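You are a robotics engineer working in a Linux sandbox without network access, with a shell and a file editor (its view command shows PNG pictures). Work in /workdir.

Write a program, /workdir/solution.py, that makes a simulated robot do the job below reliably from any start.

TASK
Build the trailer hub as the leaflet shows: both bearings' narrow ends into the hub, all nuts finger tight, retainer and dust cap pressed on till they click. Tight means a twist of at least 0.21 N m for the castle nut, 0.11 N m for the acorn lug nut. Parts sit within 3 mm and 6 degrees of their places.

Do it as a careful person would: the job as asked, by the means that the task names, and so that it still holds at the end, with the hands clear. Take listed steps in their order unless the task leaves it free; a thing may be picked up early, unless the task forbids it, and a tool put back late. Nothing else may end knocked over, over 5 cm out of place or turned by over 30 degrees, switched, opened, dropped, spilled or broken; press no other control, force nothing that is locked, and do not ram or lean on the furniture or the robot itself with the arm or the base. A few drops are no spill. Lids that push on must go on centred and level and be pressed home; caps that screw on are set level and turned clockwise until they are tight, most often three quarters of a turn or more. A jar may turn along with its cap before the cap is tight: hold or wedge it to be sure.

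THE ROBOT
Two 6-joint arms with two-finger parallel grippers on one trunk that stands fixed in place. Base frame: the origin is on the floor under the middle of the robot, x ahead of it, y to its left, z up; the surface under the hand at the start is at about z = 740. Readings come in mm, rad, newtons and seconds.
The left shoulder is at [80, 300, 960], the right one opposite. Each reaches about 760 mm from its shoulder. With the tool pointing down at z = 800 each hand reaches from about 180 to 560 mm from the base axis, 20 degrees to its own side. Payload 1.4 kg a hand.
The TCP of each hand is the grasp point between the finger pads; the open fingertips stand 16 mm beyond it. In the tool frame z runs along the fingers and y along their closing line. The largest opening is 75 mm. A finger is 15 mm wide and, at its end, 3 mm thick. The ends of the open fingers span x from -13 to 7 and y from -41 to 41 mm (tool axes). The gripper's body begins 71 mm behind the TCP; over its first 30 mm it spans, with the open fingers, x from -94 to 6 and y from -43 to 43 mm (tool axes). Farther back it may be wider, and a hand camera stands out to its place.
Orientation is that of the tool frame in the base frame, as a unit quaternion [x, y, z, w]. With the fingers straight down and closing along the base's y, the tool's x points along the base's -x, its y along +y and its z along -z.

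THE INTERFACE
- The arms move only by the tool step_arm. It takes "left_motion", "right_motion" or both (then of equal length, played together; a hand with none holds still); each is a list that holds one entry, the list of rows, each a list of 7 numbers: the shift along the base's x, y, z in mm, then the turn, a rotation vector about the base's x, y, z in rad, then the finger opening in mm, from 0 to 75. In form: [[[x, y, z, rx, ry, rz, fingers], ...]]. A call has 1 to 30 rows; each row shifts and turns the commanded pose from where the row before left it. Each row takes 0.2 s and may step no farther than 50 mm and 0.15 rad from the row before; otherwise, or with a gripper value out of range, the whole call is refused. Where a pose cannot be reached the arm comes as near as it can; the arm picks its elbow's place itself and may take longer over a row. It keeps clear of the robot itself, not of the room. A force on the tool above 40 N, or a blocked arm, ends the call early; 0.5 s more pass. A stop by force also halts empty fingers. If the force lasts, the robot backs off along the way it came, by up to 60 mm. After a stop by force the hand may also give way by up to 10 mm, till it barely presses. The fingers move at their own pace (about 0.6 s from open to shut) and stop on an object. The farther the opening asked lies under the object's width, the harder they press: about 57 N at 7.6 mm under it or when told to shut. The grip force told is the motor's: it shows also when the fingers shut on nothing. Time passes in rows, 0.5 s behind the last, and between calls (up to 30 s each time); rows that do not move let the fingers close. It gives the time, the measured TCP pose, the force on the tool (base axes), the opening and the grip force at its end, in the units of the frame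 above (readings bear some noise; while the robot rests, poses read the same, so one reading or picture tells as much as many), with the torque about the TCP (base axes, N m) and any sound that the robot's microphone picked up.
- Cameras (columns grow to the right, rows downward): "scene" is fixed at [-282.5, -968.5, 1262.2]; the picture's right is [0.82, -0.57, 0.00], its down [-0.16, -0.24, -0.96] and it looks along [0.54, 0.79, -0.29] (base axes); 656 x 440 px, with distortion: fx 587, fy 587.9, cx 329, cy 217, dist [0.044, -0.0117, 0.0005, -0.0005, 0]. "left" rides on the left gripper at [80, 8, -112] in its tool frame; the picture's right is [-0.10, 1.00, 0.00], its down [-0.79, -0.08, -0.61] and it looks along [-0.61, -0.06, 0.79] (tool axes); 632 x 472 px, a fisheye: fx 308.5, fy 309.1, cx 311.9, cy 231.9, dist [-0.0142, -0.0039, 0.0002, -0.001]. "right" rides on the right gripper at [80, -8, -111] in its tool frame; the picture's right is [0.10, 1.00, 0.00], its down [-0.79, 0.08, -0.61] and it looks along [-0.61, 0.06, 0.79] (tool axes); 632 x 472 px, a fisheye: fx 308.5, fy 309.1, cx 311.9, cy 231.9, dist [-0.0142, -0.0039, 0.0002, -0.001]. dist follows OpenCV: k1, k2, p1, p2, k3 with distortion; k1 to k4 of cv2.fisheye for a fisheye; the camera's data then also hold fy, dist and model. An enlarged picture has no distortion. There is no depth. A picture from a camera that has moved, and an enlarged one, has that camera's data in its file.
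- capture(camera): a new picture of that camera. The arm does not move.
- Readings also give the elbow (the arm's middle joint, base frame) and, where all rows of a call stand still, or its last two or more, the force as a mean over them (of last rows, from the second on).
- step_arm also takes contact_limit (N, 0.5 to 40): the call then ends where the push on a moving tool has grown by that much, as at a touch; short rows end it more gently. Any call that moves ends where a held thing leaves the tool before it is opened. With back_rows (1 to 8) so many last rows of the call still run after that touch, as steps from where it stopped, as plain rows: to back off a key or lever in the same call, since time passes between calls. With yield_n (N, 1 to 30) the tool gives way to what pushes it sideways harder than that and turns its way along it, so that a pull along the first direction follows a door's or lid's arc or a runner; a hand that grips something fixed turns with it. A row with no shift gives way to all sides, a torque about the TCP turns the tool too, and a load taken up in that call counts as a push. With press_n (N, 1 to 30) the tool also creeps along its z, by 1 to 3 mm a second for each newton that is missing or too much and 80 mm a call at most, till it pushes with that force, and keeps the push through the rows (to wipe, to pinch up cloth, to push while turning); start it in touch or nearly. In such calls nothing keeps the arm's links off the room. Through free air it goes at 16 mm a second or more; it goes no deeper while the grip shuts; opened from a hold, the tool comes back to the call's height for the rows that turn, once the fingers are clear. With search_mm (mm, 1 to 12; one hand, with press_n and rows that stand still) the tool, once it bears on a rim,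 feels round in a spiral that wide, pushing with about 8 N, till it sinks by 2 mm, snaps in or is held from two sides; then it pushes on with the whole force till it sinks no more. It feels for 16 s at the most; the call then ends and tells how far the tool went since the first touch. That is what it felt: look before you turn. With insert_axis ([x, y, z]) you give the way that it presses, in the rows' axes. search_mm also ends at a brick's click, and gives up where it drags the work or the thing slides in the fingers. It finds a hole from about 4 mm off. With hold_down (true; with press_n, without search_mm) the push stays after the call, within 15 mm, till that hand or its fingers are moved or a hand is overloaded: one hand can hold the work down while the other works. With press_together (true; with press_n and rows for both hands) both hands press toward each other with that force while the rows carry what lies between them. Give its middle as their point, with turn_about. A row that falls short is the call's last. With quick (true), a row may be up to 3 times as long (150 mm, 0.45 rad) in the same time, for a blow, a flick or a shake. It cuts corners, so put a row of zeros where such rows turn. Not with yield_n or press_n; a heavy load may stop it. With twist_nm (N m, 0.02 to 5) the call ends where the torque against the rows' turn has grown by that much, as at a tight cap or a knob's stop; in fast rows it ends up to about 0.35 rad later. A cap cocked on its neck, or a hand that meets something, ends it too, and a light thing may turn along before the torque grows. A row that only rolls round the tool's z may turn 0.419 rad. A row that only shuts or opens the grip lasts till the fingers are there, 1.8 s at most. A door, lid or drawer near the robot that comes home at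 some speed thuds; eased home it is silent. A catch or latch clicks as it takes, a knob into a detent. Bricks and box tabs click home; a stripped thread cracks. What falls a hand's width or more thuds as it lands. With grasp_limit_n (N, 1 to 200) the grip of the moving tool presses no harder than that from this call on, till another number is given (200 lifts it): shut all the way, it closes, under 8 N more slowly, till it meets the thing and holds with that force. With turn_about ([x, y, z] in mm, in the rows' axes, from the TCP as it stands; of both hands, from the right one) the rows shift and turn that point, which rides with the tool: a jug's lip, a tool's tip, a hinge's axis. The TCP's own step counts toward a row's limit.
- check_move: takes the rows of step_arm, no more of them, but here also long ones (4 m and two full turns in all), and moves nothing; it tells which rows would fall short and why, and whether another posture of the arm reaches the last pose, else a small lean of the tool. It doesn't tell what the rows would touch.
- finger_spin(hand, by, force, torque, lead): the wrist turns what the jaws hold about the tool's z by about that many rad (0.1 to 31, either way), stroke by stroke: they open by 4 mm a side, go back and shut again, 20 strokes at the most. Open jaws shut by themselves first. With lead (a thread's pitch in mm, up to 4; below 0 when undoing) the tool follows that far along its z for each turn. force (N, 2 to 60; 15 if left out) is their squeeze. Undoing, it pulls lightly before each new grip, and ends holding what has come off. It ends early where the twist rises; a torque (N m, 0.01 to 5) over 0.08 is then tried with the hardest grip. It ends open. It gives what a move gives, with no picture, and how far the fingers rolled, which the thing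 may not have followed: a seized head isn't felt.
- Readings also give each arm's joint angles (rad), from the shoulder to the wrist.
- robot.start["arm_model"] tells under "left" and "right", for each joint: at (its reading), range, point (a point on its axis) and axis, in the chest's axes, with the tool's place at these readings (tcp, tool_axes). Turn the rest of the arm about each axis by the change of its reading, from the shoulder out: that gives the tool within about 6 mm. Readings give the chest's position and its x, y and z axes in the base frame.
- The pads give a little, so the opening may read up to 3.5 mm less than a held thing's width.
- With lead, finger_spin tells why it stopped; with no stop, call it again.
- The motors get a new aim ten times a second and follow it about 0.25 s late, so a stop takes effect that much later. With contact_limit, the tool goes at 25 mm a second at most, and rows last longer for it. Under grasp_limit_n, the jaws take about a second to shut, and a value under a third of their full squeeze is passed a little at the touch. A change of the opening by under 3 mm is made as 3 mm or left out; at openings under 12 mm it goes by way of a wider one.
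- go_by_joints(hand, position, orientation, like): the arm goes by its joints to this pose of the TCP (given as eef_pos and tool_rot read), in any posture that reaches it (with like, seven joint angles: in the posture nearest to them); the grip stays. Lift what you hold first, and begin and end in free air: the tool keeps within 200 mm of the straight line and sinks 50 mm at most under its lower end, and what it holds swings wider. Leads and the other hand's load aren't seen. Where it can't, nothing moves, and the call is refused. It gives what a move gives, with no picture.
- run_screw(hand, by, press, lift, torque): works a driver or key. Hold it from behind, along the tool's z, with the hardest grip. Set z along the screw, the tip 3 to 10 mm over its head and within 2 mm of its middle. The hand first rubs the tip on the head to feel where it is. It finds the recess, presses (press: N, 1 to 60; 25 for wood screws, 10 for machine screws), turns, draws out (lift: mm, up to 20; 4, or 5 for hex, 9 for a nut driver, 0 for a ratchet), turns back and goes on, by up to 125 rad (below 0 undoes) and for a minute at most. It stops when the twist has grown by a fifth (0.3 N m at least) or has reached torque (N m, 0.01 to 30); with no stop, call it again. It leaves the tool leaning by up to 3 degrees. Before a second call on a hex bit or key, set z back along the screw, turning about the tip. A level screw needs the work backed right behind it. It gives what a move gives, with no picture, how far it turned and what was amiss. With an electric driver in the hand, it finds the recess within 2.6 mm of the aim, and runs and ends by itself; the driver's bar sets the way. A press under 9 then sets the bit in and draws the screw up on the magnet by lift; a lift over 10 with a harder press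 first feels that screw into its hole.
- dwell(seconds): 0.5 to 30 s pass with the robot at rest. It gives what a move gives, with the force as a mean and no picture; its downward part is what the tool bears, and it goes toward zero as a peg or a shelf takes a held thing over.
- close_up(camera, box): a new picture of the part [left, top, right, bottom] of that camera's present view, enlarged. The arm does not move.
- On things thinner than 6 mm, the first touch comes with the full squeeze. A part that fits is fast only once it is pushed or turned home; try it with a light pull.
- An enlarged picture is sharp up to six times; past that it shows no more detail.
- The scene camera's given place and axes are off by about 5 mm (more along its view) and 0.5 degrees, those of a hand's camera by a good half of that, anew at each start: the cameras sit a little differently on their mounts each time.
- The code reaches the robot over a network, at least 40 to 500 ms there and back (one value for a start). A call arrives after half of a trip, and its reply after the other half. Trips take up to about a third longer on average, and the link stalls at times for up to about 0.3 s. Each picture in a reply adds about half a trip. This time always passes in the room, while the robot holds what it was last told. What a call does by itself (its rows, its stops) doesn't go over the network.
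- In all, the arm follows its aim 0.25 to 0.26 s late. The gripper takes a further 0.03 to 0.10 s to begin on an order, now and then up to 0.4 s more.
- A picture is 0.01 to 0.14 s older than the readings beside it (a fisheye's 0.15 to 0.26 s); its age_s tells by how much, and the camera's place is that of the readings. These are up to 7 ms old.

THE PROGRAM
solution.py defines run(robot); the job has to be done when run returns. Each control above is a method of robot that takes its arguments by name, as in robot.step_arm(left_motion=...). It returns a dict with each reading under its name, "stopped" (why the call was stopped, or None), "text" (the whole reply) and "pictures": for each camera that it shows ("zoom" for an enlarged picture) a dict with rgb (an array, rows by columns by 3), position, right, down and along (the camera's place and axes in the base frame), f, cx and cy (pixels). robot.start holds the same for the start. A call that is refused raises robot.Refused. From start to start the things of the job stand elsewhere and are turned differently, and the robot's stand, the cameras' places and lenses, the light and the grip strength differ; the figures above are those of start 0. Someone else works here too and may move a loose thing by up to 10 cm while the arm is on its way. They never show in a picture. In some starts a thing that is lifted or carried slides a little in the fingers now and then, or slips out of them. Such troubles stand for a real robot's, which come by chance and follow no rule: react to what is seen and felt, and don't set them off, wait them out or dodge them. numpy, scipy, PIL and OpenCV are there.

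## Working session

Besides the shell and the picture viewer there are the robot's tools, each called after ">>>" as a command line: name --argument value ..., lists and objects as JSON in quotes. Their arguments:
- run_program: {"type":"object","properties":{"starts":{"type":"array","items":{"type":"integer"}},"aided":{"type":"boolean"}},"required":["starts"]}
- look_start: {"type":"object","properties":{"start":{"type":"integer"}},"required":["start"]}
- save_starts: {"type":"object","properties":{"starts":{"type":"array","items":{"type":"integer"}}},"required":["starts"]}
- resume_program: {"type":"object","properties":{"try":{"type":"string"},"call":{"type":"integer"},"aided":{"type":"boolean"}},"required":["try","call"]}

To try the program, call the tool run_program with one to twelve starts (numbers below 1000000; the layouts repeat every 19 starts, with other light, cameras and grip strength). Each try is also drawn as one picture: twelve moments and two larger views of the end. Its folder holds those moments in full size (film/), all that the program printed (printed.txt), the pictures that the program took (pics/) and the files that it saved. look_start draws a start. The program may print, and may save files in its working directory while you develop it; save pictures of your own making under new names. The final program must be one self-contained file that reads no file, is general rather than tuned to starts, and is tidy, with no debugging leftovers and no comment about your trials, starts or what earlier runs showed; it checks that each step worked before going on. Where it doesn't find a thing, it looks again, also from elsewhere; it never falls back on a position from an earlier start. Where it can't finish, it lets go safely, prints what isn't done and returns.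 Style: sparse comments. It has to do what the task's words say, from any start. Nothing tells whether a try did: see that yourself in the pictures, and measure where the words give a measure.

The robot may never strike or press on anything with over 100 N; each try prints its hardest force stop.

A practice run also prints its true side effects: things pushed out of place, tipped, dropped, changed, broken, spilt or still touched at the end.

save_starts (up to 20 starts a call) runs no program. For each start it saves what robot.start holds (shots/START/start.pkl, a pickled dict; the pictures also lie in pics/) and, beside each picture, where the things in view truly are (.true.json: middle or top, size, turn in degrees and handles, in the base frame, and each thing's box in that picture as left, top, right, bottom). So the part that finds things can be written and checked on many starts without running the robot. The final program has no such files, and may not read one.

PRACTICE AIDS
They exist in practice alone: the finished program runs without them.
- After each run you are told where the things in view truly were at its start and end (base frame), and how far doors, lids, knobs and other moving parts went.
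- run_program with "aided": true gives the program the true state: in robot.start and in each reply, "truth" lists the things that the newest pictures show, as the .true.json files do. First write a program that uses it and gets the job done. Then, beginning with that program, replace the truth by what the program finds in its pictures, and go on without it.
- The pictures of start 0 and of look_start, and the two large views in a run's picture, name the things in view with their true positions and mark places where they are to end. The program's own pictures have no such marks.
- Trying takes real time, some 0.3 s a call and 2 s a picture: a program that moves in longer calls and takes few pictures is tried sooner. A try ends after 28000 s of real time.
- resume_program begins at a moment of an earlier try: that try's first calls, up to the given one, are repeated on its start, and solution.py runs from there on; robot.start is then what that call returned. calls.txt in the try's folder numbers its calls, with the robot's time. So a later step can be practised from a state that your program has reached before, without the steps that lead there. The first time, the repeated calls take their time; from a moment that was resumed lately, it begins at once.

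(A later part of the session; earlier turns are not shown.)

```bash
cd /workdir; cat src/3_pictures.py src/5_room.py src/6_job.py
```

```text
# ---------------------------------------------------------------- pictures

class Picture:
    """A picture with its camera at pose (x right, y down, z along the view)."""

    def __init__(self, data, pose):
        self.rgb, self.pose = np.ascontiguousarray(data["rgb"]), pose
        self.f = np.array([data["f"], data.get("fy", data["f"])])
        self.centre = np.array([data["cx"], data["cy"]])
        self.dist = data["dist"] if data.get("model") == "fisheye" else None

    def project(self, points):
        v = self.pose.inv @ points
        if self.dist is None:
            return self.centre + self.f * v[..., :2] / np.maximum(v[..., 2:], 1e-3)
        r = np.hypot(v[..., 0], v[..., 1]) + 1e-9
        t = np.arctan2(r, v[..., 2])
        k = self.dist
        t = np.where(t < 1.05, t * (1 + t * t * (k[0] + t * t * (k[1] + t * t * (k[2] + t * t * k[3])))), 9)
        return self.centre + self.f * v[..., :2] * (t / r)[..., None]

    def sample(self, points, grain):
        """The colours at an array of points about grain mm apart, and where they are known."""
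        uv = self.project(points).astype(np.float32)
        shrink = grain * self.f[0] / np.linalg.norm(points[len(points) // 2, points.shape[1] // 2] - self.pose.p)
        rgb = cv2.GaussianBlur(self.rgb, (0, 0), 0.45 * shrink) if shrink > 1.3 else self.rgb
        known = ((uv > 1) & (uv < np.array(rgb.shape[1::-1]) - 2)).all(-1)
        return cv2.remap(rgb, uv, None, cv2.INTER_LINEAR, borderMode=cv2.BORDER_REPLICATE), known


class Patch:
    """The part of a picture round a point, seen squarely, at grain mm a pixel."""

    def __init__(self, picture, point, half, grain, gain=1.0):
        eye = picture.pose.p
        self.pose = Pose(eye, swing(picture.pose.axis, point - eye) @ picture.pose.R)
        distance = np.linalg.norm(point - eye)
        self.grain, self.f, self.half = grain, distance / grain, int(half / grain)
        u, v = np.meshgrid(*2 * [np.arange(-self.half, self.half + 1) * grain])
        self.rgb, self.known = picture.sample(self.pose @ np.dstack([u, v, 0 * u + distance]), grain)
        tone = cv2.GaussianBlur(np.log(self.rgb.astype(np.float32) + 20), (0, 0), 0.8)
        gx, gy = (cv2.Sobel(tone, -1, i, 1 - i, scale=1 / 8) for i in (1, 0))
        self.tensor = np.dstack([(a * b).sum(2) for a, b in ((gx, gx), (gx, gy), (gy, gy))])
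        self.tensor *= self.known[..., None] * np.float32(gain ** 2)

    def project(self, points, tangents):
        v, t = self.pose.inv @ points, tangents @ self.pose.R
        xy = v[:, :2] / v[:, 2:]
        along = unit(t[:, :2] - xy * t[:, 2:])
        return self.half + self.f * xy, np.c_[-along[:, 1], along[:, 0]], v

    def covers(self, uv):
        i = np.clip(uv.round().astype(int), 0, 2 * self.half)
        return self.known[i[:, 1], i[:, 0]] & (abs(uv - self.half).max(1) < self.half - 1)

    @staticmethod
    def across(tensor, nx, ny):
        xx, xy, yy = np.moveaxis(tensor, -1, 0)
        energy = xx * nx * nx + 2 * xy * nx * ny + yy * ny * ny
        return np.sqrt(np.maximum(energy - 4 * (xx + yy - energy), 0))

    def profiles(self, uv, normal, offsets):
        at = (uv[:, None] + normal[:, None] * offsets[:, None]).astype(np.float32)
        return self.across(cv2.remap(self.tensor, at, None, cv2.INTER_LINEAR), normal[:, :1], normal[:, 1:])

    def responses(self):
        if not hasattr(self, "maps"):
            t = np.arange(12) * np.pi / 12
            self.maps = np.array([cv2.GaussianBlur(edginess(self.across(self.tensor, np.cos(a), np.sin(a)), 0.05),
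                                                   (0, 0), 0.8) for a in t], np.float32)
        return self.maps


def edginess(strength, half=0.03):
    return strength ** 2 / (strength ** 2 + half ** 2)


def search(patch, shape, pose, reach, others=(), count=1, samples=150):
    """Slide a shape across the patch by up to reach mm; gives the best (score, pose) pairs."""
    points, tangents = outline_of(shape, pose, patch.pose.p, others)
    if len(points) < 12:
        return []
    pick = np.linspace(0, len(points) - 1, min(samples, len(points))).astype(int)
    uv, normal, _ = patch.project(pose @ points[pick], tangents[pick] @ pose.R.T)
    n = max(1, int(reach / patch.grain))
    bins = np.round(np.arctan2(normal[:, 1], normal[:, 0]) / np.pi * 12).astype(int) % 12
    maps, total = patch.responses(), np.zeros((2 * n + 1, 2 * n + 1), np.float32)
    for (u, v), b in zip(uv.round().astype(int).tolist(), bins):
        u0, v0 = max(0, n - u), max(0, n - v)
        part = maps[b, max(0, v - n):max(0, v + n + 1), max(0, u - n):max(0, u + n + 1)]
        total[v0:v0 + part.shape[0], u0:u0 + part.shape[1]] += part
    peaks = np.argwhere(total == cv2.dilate(total, np.ones((5, 5))))
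    peaks = peaks[np.argsort(-total[tuple(peaks.T)])[:count]]
    scale = (patch.pose.inv @ pose.p)[2] / patch.f
    return [(total[v, u] / len(pick), pose.shifted(patch.pose.R @ [u - n, v - n, 0] * scale)) for v, u in peaks]


def refine(patch, shape, pose, prior, slack, others=(), reaches=(5, 4, 3, 2, 2)):
    """Pull a shape's edges onto those of the patch, held to prior within slack (mm, rad)."""
    stiff = np.repeat(1 / np.array(slack, float) ** 2, 3)
    points, tangents = outline_of(shape, pose, patch.pose.p, others)
    if len(points) < 12:
        return pose
    for reach in reaches:
        uv, normal, v = patch.project(pose @ points, tangents @ pose.R.T)
        offsets = np.arange(-reach - 1, reach + 1.1, 0.5)
        g = patch.profiles(uv, normal, offsets)
        left, mid, right = g[:, :-2], g[:, 1:-1], g[:, 2:]
        shift = offsets[1:-1] + 0.25 * (left - right) / np.minimum(left - 2 * mid + right, -1e-9)
        worth = edginess(mid) * ((mid > left) & (mid >= right))
        shift = np.where(worth > 0, shift, 99)
        push = patch.f / v[:, 2:] * np.c_[normal, -(normal * v[:, :2]).sum(1) / v[:, 2]] @ patch.pose.R.T
        J = np.c_[push, np.cross(points @ pose.R.T, push)]
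        off = np.r_[pose.p - prior.p, rotvec(pose.R @ prior.R.T)]
        step = np.zeros(6)
        for width in (0.7 * reach, 0.5 * reach, 0.4 * reach):
            w = worth * np.exp(-0.5 * ((shift - (J @ step)[:, None]) / width) ** 2)
            w /= (w.sum(1, keepdims=True) + 0.15) * (2 * width) ** 2
            step = np.linalg.solve(J.T * w.sum(1) @ J + np.diag(stiff), J.T @ (w * shift).sum(1) - stiff * off)
        pose = Pose(pose.p + step[:3], turn(step[3:]) @ pose.R)
    return pose


def match(patch, shape, pose, others=()):
    """The share of a shape's visible edges that lie on edges of the patch, and their number."""
    points, tangents = outline_of(shape, pose, patch.pose.p, others)
    uv, normal, _ = patch.project(pose @ points, tangents @ pose.R.T)
    inside = patch.covers(uv)
    if inside.sum() < 12:
        return 0.0, 0
    g = patch.profiles(uv[inside], normal[inside], np.arange(-2, 2.1, 0.5))
    peak = g[:, 2:-2].max(1)
    return float((edginess(peak) * (peak >= g.max(1) * 0.97)).mean()), int(inside.sum())


def locate(picture, kind, guesses, reach, slack, others=(), tries=3):
    """The pose near one of the guesses at which a kind of thing best fits the picture, and how well."""
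    middle = kind.middle * Z
    coarse = Patch(picture, guesses[0] @ middle, kind.span + reach + 4, 2.4 * kind.grain, kind.gain)
    hits = [(score, pose, guess) for guess in guesses
            for score, pose in search(coarse, kind.shape, guess, reach, others, count=2)]
    best, fine = (None, 0.0), None
    for _, pose, guess in sorted(hits, key=lambda hit: -hit[0])[:tries]:
        prior = Pose(pose.p, guess.R)
        pose = refine(coarse, kind.shape, pose, prior, slack, others, (4, 3, 2, 2))
        if fine is None or np.linalg.norm(pose.p - anchor) > 4:
            fine, anchor = Patch(picture, pose @ middle, kind.span + 8, kind.grain, kind.gain), pose.p
        pose = refine(fine, kind.shape, pose, prior, slack, others, (4, 3, 2))
        score = match(fine, kind.shape, pose, others)[0]
        if score > best[1]:
            best = pose, score
            shown = fine  #dev
    if best[0] is not None: trace(kind.name, shown, [(kind.shape, best[0], others)], best[1])  #dev
    return best


# ---------------------------------------------------------------- things and free room

class Kind:
    def __init__(self, name, shape, radius, height, width=None, pinch=6.0, sides=0, grain=0.25, gain=1.0, weight=0.0):
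        self.name, self.shape, self.radius, self.height = name, shape, radius, height
        self.width, self.pinch, self.sides, self.grain, self.gain = width or 2 * radius, pinch, sides, grain, gain
        self.middle, self.span, self.weight = height / 2, math.hypot(radius, height / 2), weight

    def spins(self, pose):
        """The poses that look different when the thing is turned about its axis."""
        return [pose @ Pose(R=about(2, a)) for a in (np.arange(6) * np.pi / 3 / self.sides if self.sides else [0.0])]

    def nearest(self, pose, like):
        """Of the poses that look the same, the one most like another."""
        if not self.sides:
            return Pose(pose.p, swing(like.axis, pose.axis) @ like.R)
        return max((pose @ Pose(R=about(2, 2 * np.pi * k / self.sides)) for k in range(self.sides)),
                   key=lambda same: same.R[:, 0] @ like.R[:, 0])

    def posed(self, centre, axis, spin=0.0):
        """The pose with this middle and axis; unspun, its y is level."""
        R = about(2, bearing_of(axis)) @ about(1, angle(axis, Z)) @ about(2, spin)
        return Pose(centre - self.middle * R[:, 2], R)

    def rise(self, axis):
        """How high the middle lies over the lowest point."""
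        return self.middle * abs(axis[2]) + min(self.radius, self.width / 2 + 0.3) * math.hypot(*axis[:2])


def upended(shape, height):
    return [Lathe(np.vstack([piece.a, piece.b[-1:]])[::-1] * [1, -1] + [0, height], faint=(5, 6, 7))
            for piece in shape]


seal = Kind("grease seal", SEAL, 25, 9.6)
inner = Kind("inner bearing", BEARING, 21.4, 14.6)
outer = Kind("outer bearing", upended(BEARING, 14.6), 21.4, 14.6, pinch=14.5)
hub = Kind("hub", HUB, 72, 75, width=57.8, pinch=63, sides=5, grain=0.45, weight=7)
washer = Kind("washer", WASHER, 18.5, 2.9, pinch=3)
castle = Kind("castle nut", CASTLE, 16.5, 16.2, width=28.6, pinch=8, sides=6, grain=0.2)
retainer = Kind("retainer", RETAINER, 19.9, 14.6, pinch=10)
cap = Kind("dust cap", CAP, 27.5, 36, width=49, pinch=20)
lug = Kind("lug nut", LUG, 11, 34.7, width=19.1, pinch=20, sides=6, grain=0.2, gain=1.8)
stand = Kind("stand", STAND, 96, 149.3, sides=2, grain=0.5)
board = Kind("board", BOARD, 177, 18, sides=1, grain=1.0)


class Thing:
    def __init__(self, kind, pose):
        self.kind, self.pose, self.evidence = kind, pose, 999.0

    @property
    def centre(self):
        return self.pose @ (self.kind.middle * Z)

    def solids(self):
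        kind, axis, p, yaw = self.kind, self.pose.axis, self.pose.p, bearing_of(self.pose.R[:, 0])
        if kind is stand:
            return [solid(p, 0, 10, (60, 75), yaw), solid(p, 0, 52, (24, 24), yaw), solid(p + 44 * Z, 0, 7, (39, 39), yaw),
                    solid(p, 23.2, 58), solid(p, 19.1, 68), solid(p, 12.5, 131), solid(p, 9.4, 149.3),
                    *(solid(self.pose @ [x, y, 0], 6, 15) for x, y in rectangle(49.3, 64.3))]
        if kind is board:
            return [solid(p, 0, 10, (130, 120), yaw), solid(self.pose @ [85, 10, 0], 0, 18, (5, 13), yaw),
                    *(solid(self.pose @ [x, y, 0], 6, 18) for x, y in PEGS)]
        if kind is hub and axis[2] > 0.97:
            return [solid(p, 29, 75), solid(p + 44 * Z, 72, 9), *(solid(top - 18 * Z, 6.5, 18) for top in self.pose @ STUDS)]
        level, rise = math.hypot(*axis[:2]), kind.rise(axis)
        if level > 0.8:
            return [solid(self.centre - rise * Z, 0, 2 * rise, (kind.middle, kind.radius), bearing_of(axis))]
        radius = kind.width / 2 if kind is cap and self.pose.p[2] > TABLE + 100 else kind.radius
        return [solid(self.centre - rise * Z, radius + kind.middle * level / 2, 2 * rise)]


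def solid(foot, radius, height, half=(0, 0), yaw=0.0):
    """An upright box with rounded corners."""
    return [*foot[:2], math.cos(yaw), math.sin(yaw), *half, radius, foot[2], foot[2] + height]


def gaps(balls, solids):
    """The least room between each set of balls (x, y, z, radius) and the solids or the table."""
    x, y, z, radius = np.moveaxis(balls[..., None].astype(np.float32), -2, 0)
    cx, cy, c, s, a, b, r, z0, z1 = np.array(solids, np.float32).T
    u, v = abs((x - cx) * c + (y - cy) * s) - a, abs((y - cy) * c - (x - cx) * s) - b
    out = np.hypot(u.clip(0), v.clip(0)) + np.maximum(u, v).clip(None, 0) - r
    over = np.maximum(z0 - z, z - z1)
    distance = np.hypot(out.clip(0), over.clip(0)) + np.maximum(out, over).clip(None, 0)
    return (distance - radius).min((-1, -2))


def gripper_balls(side, opening):
    rows = ((14.8, -5.5, 3, 1.5), (8, -10, 3, 2.2), (0, -16, 4, 2.9), (-12, -25, 4, 4.5), (-27, -37, 4, 6.5),
            (-45, -58, 4, 8.5), (-62, -84, 5, 10))
    return np.array([(x, way * (opening / 2 + r), z, r) for z, back, n, r in rows
                     for x in np.linspace(back, 7.3 - r, n) for way in (1, -1)]
                    + [(x, y, -70, 9) for x in np.linspace(-85, -2, 6) for y in np.linspace(-34, 34, 7)]
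                    + [(-44, 0, -112, 34), (-44, 0, -166, 42), (80, 8 * side, -111, 19)]
                    + [(x, 4 * side, -111, 8) for x in (5, 25, 45)])


def part_balls(kind, hold):
    rings = [(29, 0), (29, 30), (72, 48), (50, 48)] if kind is hub else [(kind.radius, 0), (kind.radius, kind.height)]
    points = [(x, y, z) for radius, z in rings for x, y in polygon(radius, 14 if kind is hub else 8)]
    return np.c_[hold @ (points + [(0, 0, 0)]), np.zeros(len(points) + 1)]


def arm_balls(side, postures, tool):
    chain = frames(side, np.atleast_2d(postures))
    (elbow, _), (wrist, _), (p, R) = chain[2], chain[3], chain[-1]
    forearm = elbow[:, None] + np.linspace(0, 1, 6)[:, None] * (wrist - elbow)[:, None]
    points = np.concatenate([p[:, None] + tool[:, :3] @ R.transpose(0, 2, 1), forearm], 1)
    return np.dstack([points, np.tile(np.r_[tool[:, 3], [45] * 6], (len(points), 1))])


def sweep(corners, step=0.05):
    """Postures along straight joint moves from corner to corner."""
    return np.vstack([np.linspace(a, b, int(abs((b - a) * [2, 2, 2, 1, 1, 1]).max() / step) + 2)[1:]
                      for a, b in zip(corners, corners[1:])])


# ---------------------------------------------------------------- the workplace

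class Bench:
    """What is known of the table, and the moves that go by it."""

    def __init__(self, robot):
        self.left, self.right = self.hands = Hand(robot, "left"), Hand(robot, "right")
        self.things, self.mounted, self.sightings = [], [], []
        self.stand = self.board = self.hub = self.started = self.mat = None
        self.debug = []  #dev
        self.fixtures = [solid([0, 0, 0], 0, TABLE, (2000, 2000)), solid([0, 0, 0], 0, 860, (174, 440)),
                         solid([0, 0, 0], 70, 1600), solid([60, 300, 0], 75, 1060), solid([60, -300, 0], 75, 1060)]
        self.unknown = [solid([500, 150, 0], 0, 900, (300, 560)), solid([760, 150, 0], 0, 1010, (90, 700))]
        self.random, self.setbacks = np.random.default_rng(0), 0
        import devtools; devtools.D.clock = lambda: max(h.reply['time_s'] for h in self.hands)  #dev

    def solids(self, hand, skip=(), planning=True):
        """What a hand has to keep clear of; in a plan, the other arm has made way."""
        other = self.right if hand is self.left else self.left
        bulk = np.array([(0, 0, -10, 50), (-44, 0, -85, 75), (-44, 0, -166, 45), (70, 0, -111, 30)])
        balls = arm_balls(other.side, PARKED if planning else other.q, bulk)[0]
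        things = [t for t in (*self.things, *self.mounted, self.stand, self.board, None if planning else self.started)
                  if t and t not in skip and t is not hand.held]
        return (self.fixtures + self.unknown + [s for thing in things for s in thing.solids()]
                + [solid(ball[:3] - ball[3] * Z, ball[3], 2 * ball[3]) for ball in balls])

    def room(self, hand, postures, opening=None, skip=(), laden=True, planning=True):
        tool = gripper_balls(hand.side, max(hand.opening, hand.width) if opening is None else opening)
        if laden and hand.held:
            tool = np.vstack([tool, part_balls(hand.held.kind, hand.hold)])
        balls, solids = arm_balls(hand.side, postures, tool), np.array(self.solids(hand, skip, planning))
        low, high = (balls[..., :3] - balls[..., 3:]).min((0, 1)), (balls[..., :3] + balls[..., 3:]).max((0, 1))
        size = (np.hypot(solids[:, 4], solids[:, 5]) + solids[:, 6] + 40)[:, None]
        near = ((solids[:, :2] + size > low[:2]) & (solids[:, :2] - size < high[:2])).all(1) & (solids[:, 8] > low[2] - 40)
        near[0] = True
        return gaps(balls, solids[near]).clip(None, 40)

    def travel(self, hand, goal):
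        """Go to a pose by a way that keeps well clear of everything."""
        hand.local = np.zeros(6)
        start, end = hand.q, inverse(hand.side, goal)
        ends = self.room(hand, [start, end], planning=False) - 2
        best = None
        for attempt in range(600):
            corners = [start, *(self.detour(hand, *way, attempt).clip(*EASY) for way in ((start, end), (end, start))), end]
            path = sweep(corners if attempt else [start, end])
            if (best is None or len(path) < len(best)) and ease(path).min() > min(0, ease(start), ease(end)) - 0.01:
                tips, slope = frames(hand.side, path)[-1][0], 0.2 / (1 + attempt / 150)
                need = np.minimum(*(min(e, 12) + slope * np.linalg.norm(tips - p, axis=1)
                                    for e, p in zip(ends, (hand.pose.p, goal.p)))).clip(None, 10 + 100 * slope)
                if (self.room(hand, path, planning=False) >= need).all():
                    best, last = path, min(attempt * 2, attempt + 10, 599) if best is None else last
            if best is not None and attempt >= last:
                log('  travel', hand.name, goal.p, 'attempts', attempt, 'n', len(best))  #dev
                hand.anchor()
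                stride = 1 if hand.held and hand.held.kind is hub else 2
                return hand.follow(best[::-stride][::-1])
        raise Trouble("no free way")

    def detour(self, hand, q, other, boldness):
        """A posture to pass on leaving one for another: raised, or drawn back along the tool."""
        chance, size = self.random, min(1 + boldness / 20, 6)
        if boldness % 2:
            lift = [0, -0.15, -0.1, 0.25, 0, 0] * chance.uniform(0, size, 6) + chance.normal(0, min(boldness / 500, 0.3), 6)
            return q + chance.uniform(0, 0.35) * (other - q) + lift
        pose = forward(hand.side, q)
        way = chance.uniform() * Z - chance.uniform() * pose.axis + chance.normal(0, size / 12, 3)
        return inverse(hand.side, pose.shifted(unit(way) * chance.uniform(10, 30) * size))

    def make_way(self, hand):
        """Draw the other arm back and to its side."""
        other = self.right if hand is self.left else self.left
        parked = forward(other.side, PARKED)
        if np.linalg.norm(other.pose.p - parked.p) > 40:
            self.travel(other, parked)

    def ground(self, point):
        """The height of the table, the board, its rib or the stand's plate under a point."""
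        for thing, middle, half, height in ((self.board, (85, 10), (9, 13), 18), (self.board, 0, (130, 120), 10),
                                            (self.stand, 0, (60, 75), 10)):
            if thing and (abs((thing.pose.inv @ point)[:2] - middle) < half).all():
                return TABLE + height
        return TABLE

    def uneven(self, point, radius):
        """Whether a thing at a point may lean on an edge, a peg or a screw."""
        bumps = [thing.pose @ [x, y, 0] for thing, places in ((self.board, PEGS), (self.stand, rectangle(49.3, 64.3))) if thing
                 for x, y in places]
        return (any(self.ground(point + [x, y, 0]) != self.ground(point) for x, y in polygon(radius + 5, 16))
                or any(np.linalg.norm((bump - point)[:2]) < radius + 9 for bump in bumps))
```

```bash
cd /workdir; cat src/6b_survey.py
```

```text
# ---------------------------------------------------------------- looking round

GRID = np.dstack(np.meshgrid(np.arange(170, 800, 2.0), np.arange(-420, 700, 2.0), [TABLE + 8], indexing="ij"))
LOOKOUTS = [(330, -260), (570, -240), (450, -120), (330, -20), (570, 60), (330, 230), (570, 400), (330, 500)]
PARTS = [seal, inner, outer, hub, washer, castle, retainer, cap] + 5 * [lug]


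def plan_view(hand, picture):
    """The table as seen from straight above, and where the picture shows it past the fingers."""
    rgb, known = picture.sample(GRID, 2)
    ray = (GRID - picture.pose.p) @ picture.pose.R @ hand.mount.R.T
    return rgb, known & (ray[..., 0] > -0.53 * ray[..., 2])


def disc(size):
    return cv2.getStructuringElement(cv2.MORPH_ELLIPSE, (size, size))


def grown(mask, size):
    return cv2.dilate(mask.astype(np.uint8), disc(size)) > 0


def shrunk(mask, size):
    return ~grown(~mask, size)


def opened(mask, size):
    return grown(shrunk(mask, size), size)


def blobs(mask, least):
    count, labels, stats, _ = cv2.connectedComponentsWithStats(mask.astype(np.uint8))
    return [labels == k for k in sorted(range(1, count), key=lambda k: -stats[k, 4]) if stats[k, 4] >= least]


def hull_of(cells):
    corners = cv2.convexHull(np.clip(cells, -5000, 5000).round().astype(np.int32)[:, ::-1])
    return cv2.fillConvexPoly(np.zeros(GRID.shape[:2], np.uint8), corners, 1) > 0


def cell_of(points):
    return (points - GRID[0, 0])[..., :2] / 2


def on_ray(eye, points, height):
    return eye + (points - eye) * ((height - eye[2]) / np.minimum(points[..., 2:] - eye[2], -1))


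def shadow(solids, eye):
    """The cells of the plan view that solids cover as seen from eye."""
    mask = np.zeros(GRID.shape[:2], bool)
    for x, y, c, s, a, b, r, *heights in solids:
        rim = [(u + a * np.sign(u), v + b * np.sign(v)) for u, v in polygon(r + 0.01, 12, 0.1)]
        points = np.array([(x + c * u - s * v, y + s * u + c * v, z) for u, v in rim for z in heights])
        mask |= hull_of(cell_of(on_ray(eye, points, TABLE + 8)))
    return mask


def hues(rgb):
    """How much redder than blue, and how much greener than either."""
    r, g, b = np.moveaxis(np.log(rgb + 8.0), -1, 0)
    return r - b, g - np.maximum(r, b)


def green_plate(rgb, known):
    """About where the stand's plate lies, going by its near edge."""
    green = opened(known & (hues(rgb)[1] > 0.08) & (GRID[..., 1] > -200) & (GRID[..., 0] < 680), 5)
    for blob in blobs(grown(green, 21), 900):
        x, y, _ = GRID[blob & green].T
        return np.array([x.min() + 60, (y.min() + y.max()) / 2, TABLE])


def share_in_view(picture, thing):
    uv = picture.project(thing.pose @ outline_of(thing.kind.shape, thing.pose, picture.pose.p)[0])
    return ((uv > 0) & (uv < picture.rgb.shape[1::-1])).all(1).mean()


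def axes_at(tilts, count):
    return [about(2, 2 * np.pi * k / count) @ about(1, tilt * DEGREE) @ Z
            for tilt in tilts for k in range(count if tilt % 180 else 1)]


def ways_to_lie(kind, oddness):
    """The axes and spins of a part that lies plainly (0), leans on an edge (1) or has tumbled (2)."""
    if kind is lug:
        return [(axis, np.pi / 6 * (abs(axis[2]) < 0.9)) for axis in axes_at(([92], [0, 68, 114], [180, 45])[oddness], 24)]
    tumbled = [] if kind is outer else [90] if kind in (seal, inner, washer) else [90, 180]
    axes = axes_at(([0], [14, 29], tumbled)[oddness], (1, 8, 16)[oddness])
    return [(axis, spin * DEGREE) for axis in axes for spin in ((0, 15, 30, 45) if kind is castle else (0,))]


def evidence(patch, shape, pose, others):
    """By how many mm a shape's edges that show in the patch outweigh those that do not."""
    points, tangents = outline_of(shape, pose, patch.pose.p, others)
    if len(points) < 12:
        return -99.0
    uv, normal, _ = patch.project(pose @ points, tangents @ pose.R.T)
    g = patch.profiles(uv, normal, np.arange(-2, 2.1, 0.5))
    peak = g[:, 2:-2].max(1)
    apart = (uv[:, None] - uv) * patch.grain
    crowd = np.exp(-(apart ** 2).sum(2) / 18 - (apart * normal[:, None]).sum(2) ** 2 / 0.7).sum(1) / 7.5
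    return float(((edginess(peak) * (peak >= 0.97 * g.max(1)) - 0.33) / crowd * patch.covers(uv)).sum())


class Survey(Bench):
    def viewpoint(self, hand, point, distance, slant, heading):
        """The tool pose that shows a point from a distance, slant away from the vertical."""
        R = tool_axes(heading, slant - 13 * DEGREE)
        return Pose(point - distance * tool_axes(heading, slant)[:, 2] - R @ hand.mount.p, R)

    def usable(self, hand, pose):
        q = inverse(hand.side, pose)
        return ease(q) > 0.03 and self.room(hand, q)[0] > 25

    def overlook(self, hand, point, distance=400, aside=0.0, slant=0):
        """Bring the camera over a point, about as asked, and take in the whole view."""
        self.make_way(hand)
        point = np.array([*point[:2], TABLE + 10])
        ahead = bearing_of(point - shoulder(hand.side))
        views = itertools.product(range(220, 700, 40), range(12, 64, 6), np.arange(-5, 6) * 0.3)
        for far, tilt, turned in sorted(views, key=lambda v: abs(v[0] - distance) / 5 + abs(v[1] - slant) + 18 * abs(v[2] - aside)):
            pose = self.viewpoint(hand, point, far, tilt * DEGREE, ahead + turned)
            if self.usable(hand, pose):
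                hand.opening = 75.0
                self.travel(hand, pose)
                return hand.look()
        raise Trouble("no view of the table")

    def hand_for(self, point):
        return self.left if point[1] > -10 else self.right

    @staticmethod
    def screens(hand):
        """What hides a part of the view: the fingers and what they hold."""
        return [(fingers(hand.width), hand.pose)] + ([(hand.held.kind.shape, hand.part)] if hand.held else [])

    @staticmethod
    def fix_camera(hand, pictures):
        """Find where the camera truly sits from the fingertips, which stay put while the table passes."""
        rgb = np.median([picture.rgb for picture in pictures], 0).astype(np.uint8)
        kind = Kind("fingers", fingers(75), 45, 10, grain=0.3)
        guesses = [Pose(unit(hand.mount.p) * depth) for depth in np.arange(-14, 14.1, 2)]
        pose, score = locate(Picture({**hand.lens, "rgb": rgb}, hand.mount), kind, guesses, 10, (5, 0.002), tries=5)
        log('camera', hand.name, pose.p, score)  #dev
        hand.mount = pose.inv @ hand.mount

    def sight_landmark(self, hand, read, picture, thing, reach):
        """Look for the stand or the board in a picture, and note how it lay to the tool."""
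        tool, ray = picture.pose @ hand.mount.inv, unit(thing.centre - picture.pose.p)
        guesses = [thing.pose.shifted(0.75 * depth * ray).turned(about(2, a))
                   for depth in np.arange(-reach, reach + 1, 8) for a in ((0, -0.06, 0.06) if reach > 20 else (0,))]
        pose, score = locate(picture, thing.kind, guesses, reach, (8, 0.04), [(fingers(75), tool)])
        log('  seen', thing.kind.name, hand.name, pose and pose.p - thing.pose.p, score)  #dev
        if score > 0.45:
            self.sightings.append((hand, read, thing, tool.inv @ pose))
            self.calibrate(hand)
        return score > 0.45

    def calibrate(self, hand):
        """Fit an arm's joint offsets to its sightings; the left arm's also fix the places of what it saw."""
        sightings = [sighting[1:] for sighting in self.sightings if sighting[0] is hand]
        loose = [thing for thing in (self.stand, self.board) if thing and hand is self.left]

        def place(x):
            for thing, (px, py, yaw) in zip(loose, x[6:].reshape(-1, 3)):
                thing.pose = Pose([px, py, TABLE], about(2, yaw))

        def misfit(x):
            place(x)
            parts = [x[:6] / 0.03, (x - start)[6:] / 100]
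            for read, thing, seen in sightings:
                pose, middle = forward(hand.side, read + x[:6]) @ seen, thing.kind.middle * Z
                blur = np.linalg.norm(seen.p - hand.mount.p) / 200
                parts += [(pose @ middle - thing.centre) / blur, rotvec(pose.R @ thing.pose.R.T) / blur / 0.004]
            return np.concatenate(parts)

        start = np.concatenate([hand.offsets, *([*t.pose.p[:2], bearing_of(t.pose.R[:, 0])] for t in loose)])
        fit = least_squares(misfit, start, loss="soft_l1", x_scale=[0.01] * 6 + [3, 3, 0.01] * len(loose))
        hand.offsets = fit.x[:6]
        place(fit.x)
        log('calibrate', hand.name, np.degrees(fit.x[:6]), fit.x[6:], 'rms', np.sqrt((fit.fun[len(start):].reshape(-1, 6) ** 2).mean(0)))  #dev

    def find_stand(self, hand):
        points = [self.stand.pose.p if self.stand else (480, 200), (440, 80), (470, 330), (560, 200), (370, 200)] * 3
        for _ in range(15):
            point = points.pop(0)
            plate = green_plate(*plan_view(hand, self.overlook(hand, point)))
            if plate is not None and np.linalg.norm(plate[:2] - point[:2]) > 70:
                points.insert(0, plate)
            elif plate is not None:
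                if hand is self.left:
                    self.stand = Thing(stand, Pose(plate))
                if self.sight_landmark(hand, hand.read, hand.look((plate + 70 * Z, 165)), self.stand, 64):
                    return
        raise Trouble("cannot find the stand")

    def study_stand(self, hand, count):
        """Look at the stand from postures as unlike as can be."""
        chance, seen = self.random, [hand.q]
        for _ in range(count):
            poses = (self.viewpoint(hand, self.stand.centre, chance.uniform(230, 330 if hand is self.left else 600),
                                    chance.uniform(18, 60) * DEGREE, chance.uniform(-1.8, 1.8)) for _ in range(300))
            poses = list(itertools.islice((pose for pose in poses if self.usable(hand, pose)), 20))
            with contextlib.suppress(Trouble):
                self.travel(hand, max(poses, default=hand.pose, key=lambda pose: min(
                    np.linalg.norm((inverse(hand.side, pose) - q) * [1, 2, 2, 1, 1, 0.4]) for q in seen)))
                picture = hand.look((self.stand.centre, 135))
                if self.sight_landmark(hand, hand.read, picture, self.stand, 32 if len(seen) < 3 else 16):
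                    seen.append(hand.q)

    def get_bearings(self):
        """Find the stand, the board and the table's edges, and how the arms and their cameras truly sit."""
        for hand in self.hands:
            hand.anchor()
            hand.line(hand.pose.shifted([0, 0, 950 - hand.pose.p[2]]))
        views = []
        for point in LOOKOUTS:
            hand = self.hand_for(point)
            picture = self.overlook(hand, point)
            views.append((hand, hand.read, picture))
        for hand, count in ((self.left, 6), (self.right, 2)):
            self.fix_camera(hand, [picture for who, _, picture in views if who is hand])
            self.find_stand(hand)
            self.study_stand(hand, count)
        lookouts = views[:]
        self.find_board(views)
        for (hand, read, picture), thing in itertools.product(lookouts, filter(None, (self.board, self.stand))):
            picture.pose = forward(hand.side, read + hand.offsets) @ hand.mount
            if share_in_view(picture, thing) > 0.6 and np.linalg.norm(thing.centre - picture.pose.p) < 560:
                self.sight_landmark(hand, read, picture, thing, 24)
        self.chart(*self.mosaic(views))

    def mosaic(self, views):
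        """How much warmer in colour than the mat each cell is, by the steepest view of it, and which were seen."""
        warmth, steepest = np.zeros(GRID.shape[:2]), np.full(GRID.shape[:2], 0.45)
        for hand, read, picture in views:
            picture.pose = forward(hand.side, read + hand.offsets) @ hand.mount
            rgb, known = plan_view(hand, picture)
            steep = known * -unit(GRID - picture.pose.p)[..., 2]
            warm = hues(rgb)[0]
            warmth = np.where(steep > steepest, warm - np.percentile(warm[known], 15), warmth)
            steepest = np.maximum(steepest, steep)
        return warmth, steepest > 0.45

    def find_board(self, views):
        wood = opened(self.mosaic(views)[0] > 0.62, 25)
        for blob in blobs(wood, 5000)[:1]:
            (x, y), _, yaw = cv2.minAreaRect(GRID[blob][:, :2].astype(np.float32))
            self.board = Thing(board, Pose([x, y, TABLE], about(2, ((yaw + 45) % 90 - 135) * DEGREE)))
            for hand in self.hands:
                for point in (self.board.centre, self.board.centre + 30 * X):
                    picture = self.overlook(hand, point, 440, self.random.uniform(-0.5, 0.5))
                    views.append((hand, hand.read, picture))
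                    self.sight_landmark(hand, hand.read, picture, self.board, 32)

    def chart(self, warmth, known):
        """Mark out the mat and the leaflet, and see where the hub lies."""
        mat = opened(known & (warmth < 0.2), 9)
        self.mat = hull_of(np.argwhere(np.any(blobs(mat, 3000), 0)))
        overhead = np.array([400, 0, 1e5])
        grey = known & ~mat & ~shadow([s for t in (self.stand, self.board) if t for s in t.solids()], overhead)
        depth = cv2.distanceTransform((grey & self.mat).astype(np.uint8), cv2.DIST_L2, 5) * (GRID[..., 0] < 660)
        peaks = np.argwhere((depth == cv2.dilate(depth, disc(61))) & (depth > 15))
        for i, j in sorted(peaks, key=lambda peak: peak[0] / 10 - depth[tuple(peak)])[:4]:
            if self.find_hub(GRID[i, j]):
                grey &= np.linalg.norm((GRID - self.things[-1].centre)[..., :2], axis=-1) > 100
                break
        self.unknown = []
        for blob in blobs(opened(grey & grown(self.mat, 41) & (GRID[..., 0] > 560) & (abs(GRID[..., 1] - 170) < 480), 31), 2000)[:1]:
            front = np.array([GRID[column.argmax(), j] for j, column in enumerate(blob.T) if column.any()])
            lines = [(about(2, a), front @ about(2, a)) for a in np.arange(-25, 26) * DEGREE]
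            R, local = max(lines, key=lambda line: (line[1][:, 0] < np.percentile(line[1][:, 0], 10) + 6).sum())
            foot = local[local[:, 0] < np.percentile(local[:, 0], 10) + 14]
            x, y, half = np.median(foot[:, 0]) - 5, (foot[0, 1] + foot[-1, 1]) / 2, 445 - min(np.ptp(foot[:, 1]), 420) / 2
            self.unknown = [solid(R @ [x + 100 + 14 * k, y, TABLE], 0, 40 * k + 40, (100 - 14 * k, half), bearing_of(R[:, 0]))
                            for k in range(7)]
            log('leaflet', R @ [x + 100, y, 0], bearing_of(R[:, 0]) / DEGREE, half)  #dev

    def find_hub(self, point):
        hand = self.hand_for(point)
        picture = self.overlook(hand, point)
        guesses = hub.spins(Pose([*point[:2], self.ground(point)]))
        pose, score = locate(picture, hub, guesses, 70, (8, 0.06), self.screens(hand))
        if score > 0.3:
            picture = hand.look((pose @ (45 * Z), 110))
            pose, score = locate(picture, hub, hub.spins(pose), 10, (6, 0.06), self.screens(hand))
        log('hub?', point, pose and pose.p, score)  #dev
        if score > 0.5:
            self.things.append(self.grounded(Thing(hub, pose), picture.pose.p))
        return score > 0.5

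    def grounded(self, thing, eye):
        """Slide a thing along its line of sight till it rests on what is under it."""
        centre, axis = thing.centre, thing.pose.axis
        for level in (Z, -Z):
            if angle(axis, level) < (5 if self.uneven(centre, thing.kind.span) else 12) * DEGREE:
                thing.pose, axis = thing.pose.turned(swing(axis, level), centre), level
        downhill = unit(axis * [1, 1, 0]) * np.sign(axis[2])
        if thing.kind is lug:
            downhill *= -14 * (abs(axis[2]) > 0.15)
        else:
            downhill *= 0.8 * thing.kind.radius * (abs(axis[2]) > 0.6)
        height = self.ground(centre + downhill) + thing.kind.rise(axis)
        if abs(height - centre[2]) < 16:
            thing.pose = thing.pose.shifted(on_ray(eye, centre, height) - centre)
        return thing

    def oddities(self, hand, picture, passed):
        """The cells in good view whose colour is not that of the mat, the board, the plate or a known thing."""
        rgb, known = plan_view(hand, picture)
        eye, (warmth, green) = picture.pose.p, hues(rgb)
        plate, wood = (shadow(t.solids()[:1] if t else [], eye) for t in (self.stand, self.board))
        hidden = shadow(self.stand.solids()[1:] + self.unknown + [s for t in self.things + self.mounted for s in t.solids()], eye)
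        known &= shrunk(self.mat, 13) & ~grown(hidden, 7) & (unit(GRID - eye)[..., 2] < -0.62) & ~passed
        bare = known & ~plate & ~wood
        if bare.sum() < 200:
            return known & False
        warmth -= np.median(warmth[bare])
        plain = (((warmth < 0.16) & ~shrunk(plate | wood, 9)) | ((green > 0.03) & grown(plate, 9))
                 | ((warmth > 0.56) & (warmth < 1.2) & grown(wood, 9)))
        rim = grown(plate | wood, 9) & ~shrunk(plate | wood, 9)
        return known & (opened(~plain, 5) | (opened(~plain, 3) & ~rim) | ((green > 0.08) & ~grown(plate, 9)))

    def identify(self, hand, picture, spot, kinds, floor=None):
        """The part, of some kinds, that a picture shows near a spot of the plan view, and the evidence for it."""
        eye, floor, fits = picture.pose.p, floor or self.ground(spot), [(0.0, None)]
        others = self.screens(hand) + [(t.kind.shape, t.pose) for t in [self.stand, *self.mounted, *self.things]
                                       if t.kind.height > 40 and np.linalg.norm(t.centre - spot) < 260]
        patches = {gain: [Patch(picture, spot, 52, grain, gain) for grain in (0.7, 0.3)] for gain in {k.gain for k in kinds}}

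        def attempt(kind, guesses, reach, count, doubt):
            coarse, fine = patches[kind.gain]
            hits = [hit for guess in guesses for hit in search(coarse, kind.shape, guess, reach, others[:1])]
            for _, prior in sorted(hits, key=lambda hit: -hit[0])[:count]:
                pose = refine(coarse, kind.shape, prior, prior, (3, 0.1), others, (4, 3, 2, 2))
                pose = refine(fine, kind.shape, pose, prior, (3, 0.1), others, (4, 3, 2))
                fits.append((evidence(fine, kind.shape, pose, others) - doubt, Thing(kind, pose)))
                self.debug.append((round(fits[-1][0]), kind.name, oddness))  #dev
            return max(fits, key=lambda fit: fit[0])

        for oddness, enough in enumerate((70, 45, 35)):
            for kind in kinds:
                guesses = [kind.posed(on_ray(eye, spot, floor + kind.rise(axis) - 4 * (oddness == 1)), axis, spin)
                           for axis, spin in ways_to_lie(kind, oddness)]
                weight, thing = attempt(kind, guesses, 20, 6 if kind is lug else 3, 6 * (oddness > 0))
            if weight > enough and (oddness or not self.uneven(thing.centre, thing.kind.span)):
                break
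        if thing and thing.kind is lug:
            heading = bearing_of(thing.pose.axis)
            guesses = [lug.posed(thing.centre, about(2, heading + a) @ [1, 0, -0.04], spin)
                       for a in (-0.15, 0, 0.15, 3, 3.14, 3.3) for spin in (np.pi / 6, 0)]
            weight, thing = attempt(lug, guesses, 8, 8, 0)
        if thing: trace(thing.kind.name, patches[thing.kind.gain][1], [(thing.kind.shape, thing.pose, others)], weight)  #dev
        return weight, thing

    def lacking(self, known=None):
        """The kinds of part that are not among some things, or all that are known; a bearing may lie either way up."""
        count = collections.Counter(inner if kind is outer else kind for kind in PARTS)
        count.subtract(inner if t.kind is outer else t.kind for t in (self.things + self.mounted if known is None else known))
        return [kind for kind in dict.fromkeys(PARTS) if count[inner if kind is outer else kind] > 0]

    def take_fix(self, hand, picture):
        """Make the hand's reckoning agree with the nearest landmark in a whole view."""
        for thing in sorted(filter(None, (self.board, self.hub or self.stand)), key=lambda t: np.linalg.norm(t.centre - picture.pose.p)):
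            if share_in_view(picture, thing) > 0.55:
                pose, score = locate(picture, thing.kind, [thing.pose], 24, (5, 0.015), self.screens(hand), tries=2)
                if score > 0.5:
                    hand.register(pose @ (thing.kind.middle * Z), thing.centre)
                    log('  fix', thing.kind.name, pose @ (thing.kind.middle * Z) - thing.centre, score)  #dev
                    picture.pose = hand.eye
                    return

    def scan(self, hand, picture):
        """Name whatever unknown things a whole view shows."""
        self.take_fix(hand, picture)
        passed, kinds = np.zeros(GRID.shape[:2], bool), [kind for kind in self.lacking(self.mounted) if kind is not hub]
        for _ in range(14):
            found = blobs(shrunk(grown(self.oddities(hand, picture, passed), 9), 9), 40)
            if not found or not self.lacking():
                return
            cells = GRID[found[0]]
            far = cells[np.linalg.norm(cells - cells.mean(0), axis=1).argmax()]
            spot = cells[np.linalg.norm(cells - far, axis=1) < 68].mean(0)
            weight, thing = self.identify(hand, hand.look((spot, 60)), spot, kinds)
            sure = thing and weight > (55 if thing.kind not in self.lacking() else 30 if thing.kind is lug else 45)
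            if sure:
                thing.evidence = weight
                self.note(self.grounded(thing, picture.pose.p))
            passed |= np.linalg.norm(GRID - spot, axis=-1) < (8 if sure else 26)

    def note(self, thing):
        """Keep a thing in mind, unless there is better evidence for its spot; it may have been moved there."""
        log('found', thing.kind.name, thing.centre, 'tilt', angle(thing.pose.axis, Z) / DEGREE, thing.evidence)  #dev
        rivals = [t for t in self.things if np.linalg.norm(thing.centre - t.centre) < 0.35 * (thing.kind.width + t.kind.width)]
        if all(thing.evidence > t.evidence for t in rivals):
            single = thing.kind not in (inner, outer, lug)
            self.things = [t for t in self.things if t not in rivals and not (single and t.kind is thing.kind)] + [thing]

    def survey(self, first=()):
        """Look over the table, from ever other sides, till every part is accounted for."""
        chance = self.random
        views = [(point, 330, aside, 0) for point in first for aside in (0, -0.9, 0.9)] + [(point, 400, 0, 0) for point in LOOKOUTS]
        for _ in range(2):
            views += [(self.stand.centre + [30, 0, 0], 320, aside, 30) for aside in (-1.5, 1.5, 0)]
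            views += [(point + chance.uniform(-60, 60, 2), 350, chance.uniform(-1.2, 1.2), 25) for point in np.array(LOOKOUTS)]
        for point, distance, aside, slant in views:
            if not self.lacking():
                break
            hand = self.hand_for(point)
            if hub in self.lacking():
                self.find_hub(np.array([*point[:2], TABLE]))
            self.scan(hand, self.overlook(hand, point, distance, aside, slant))
```

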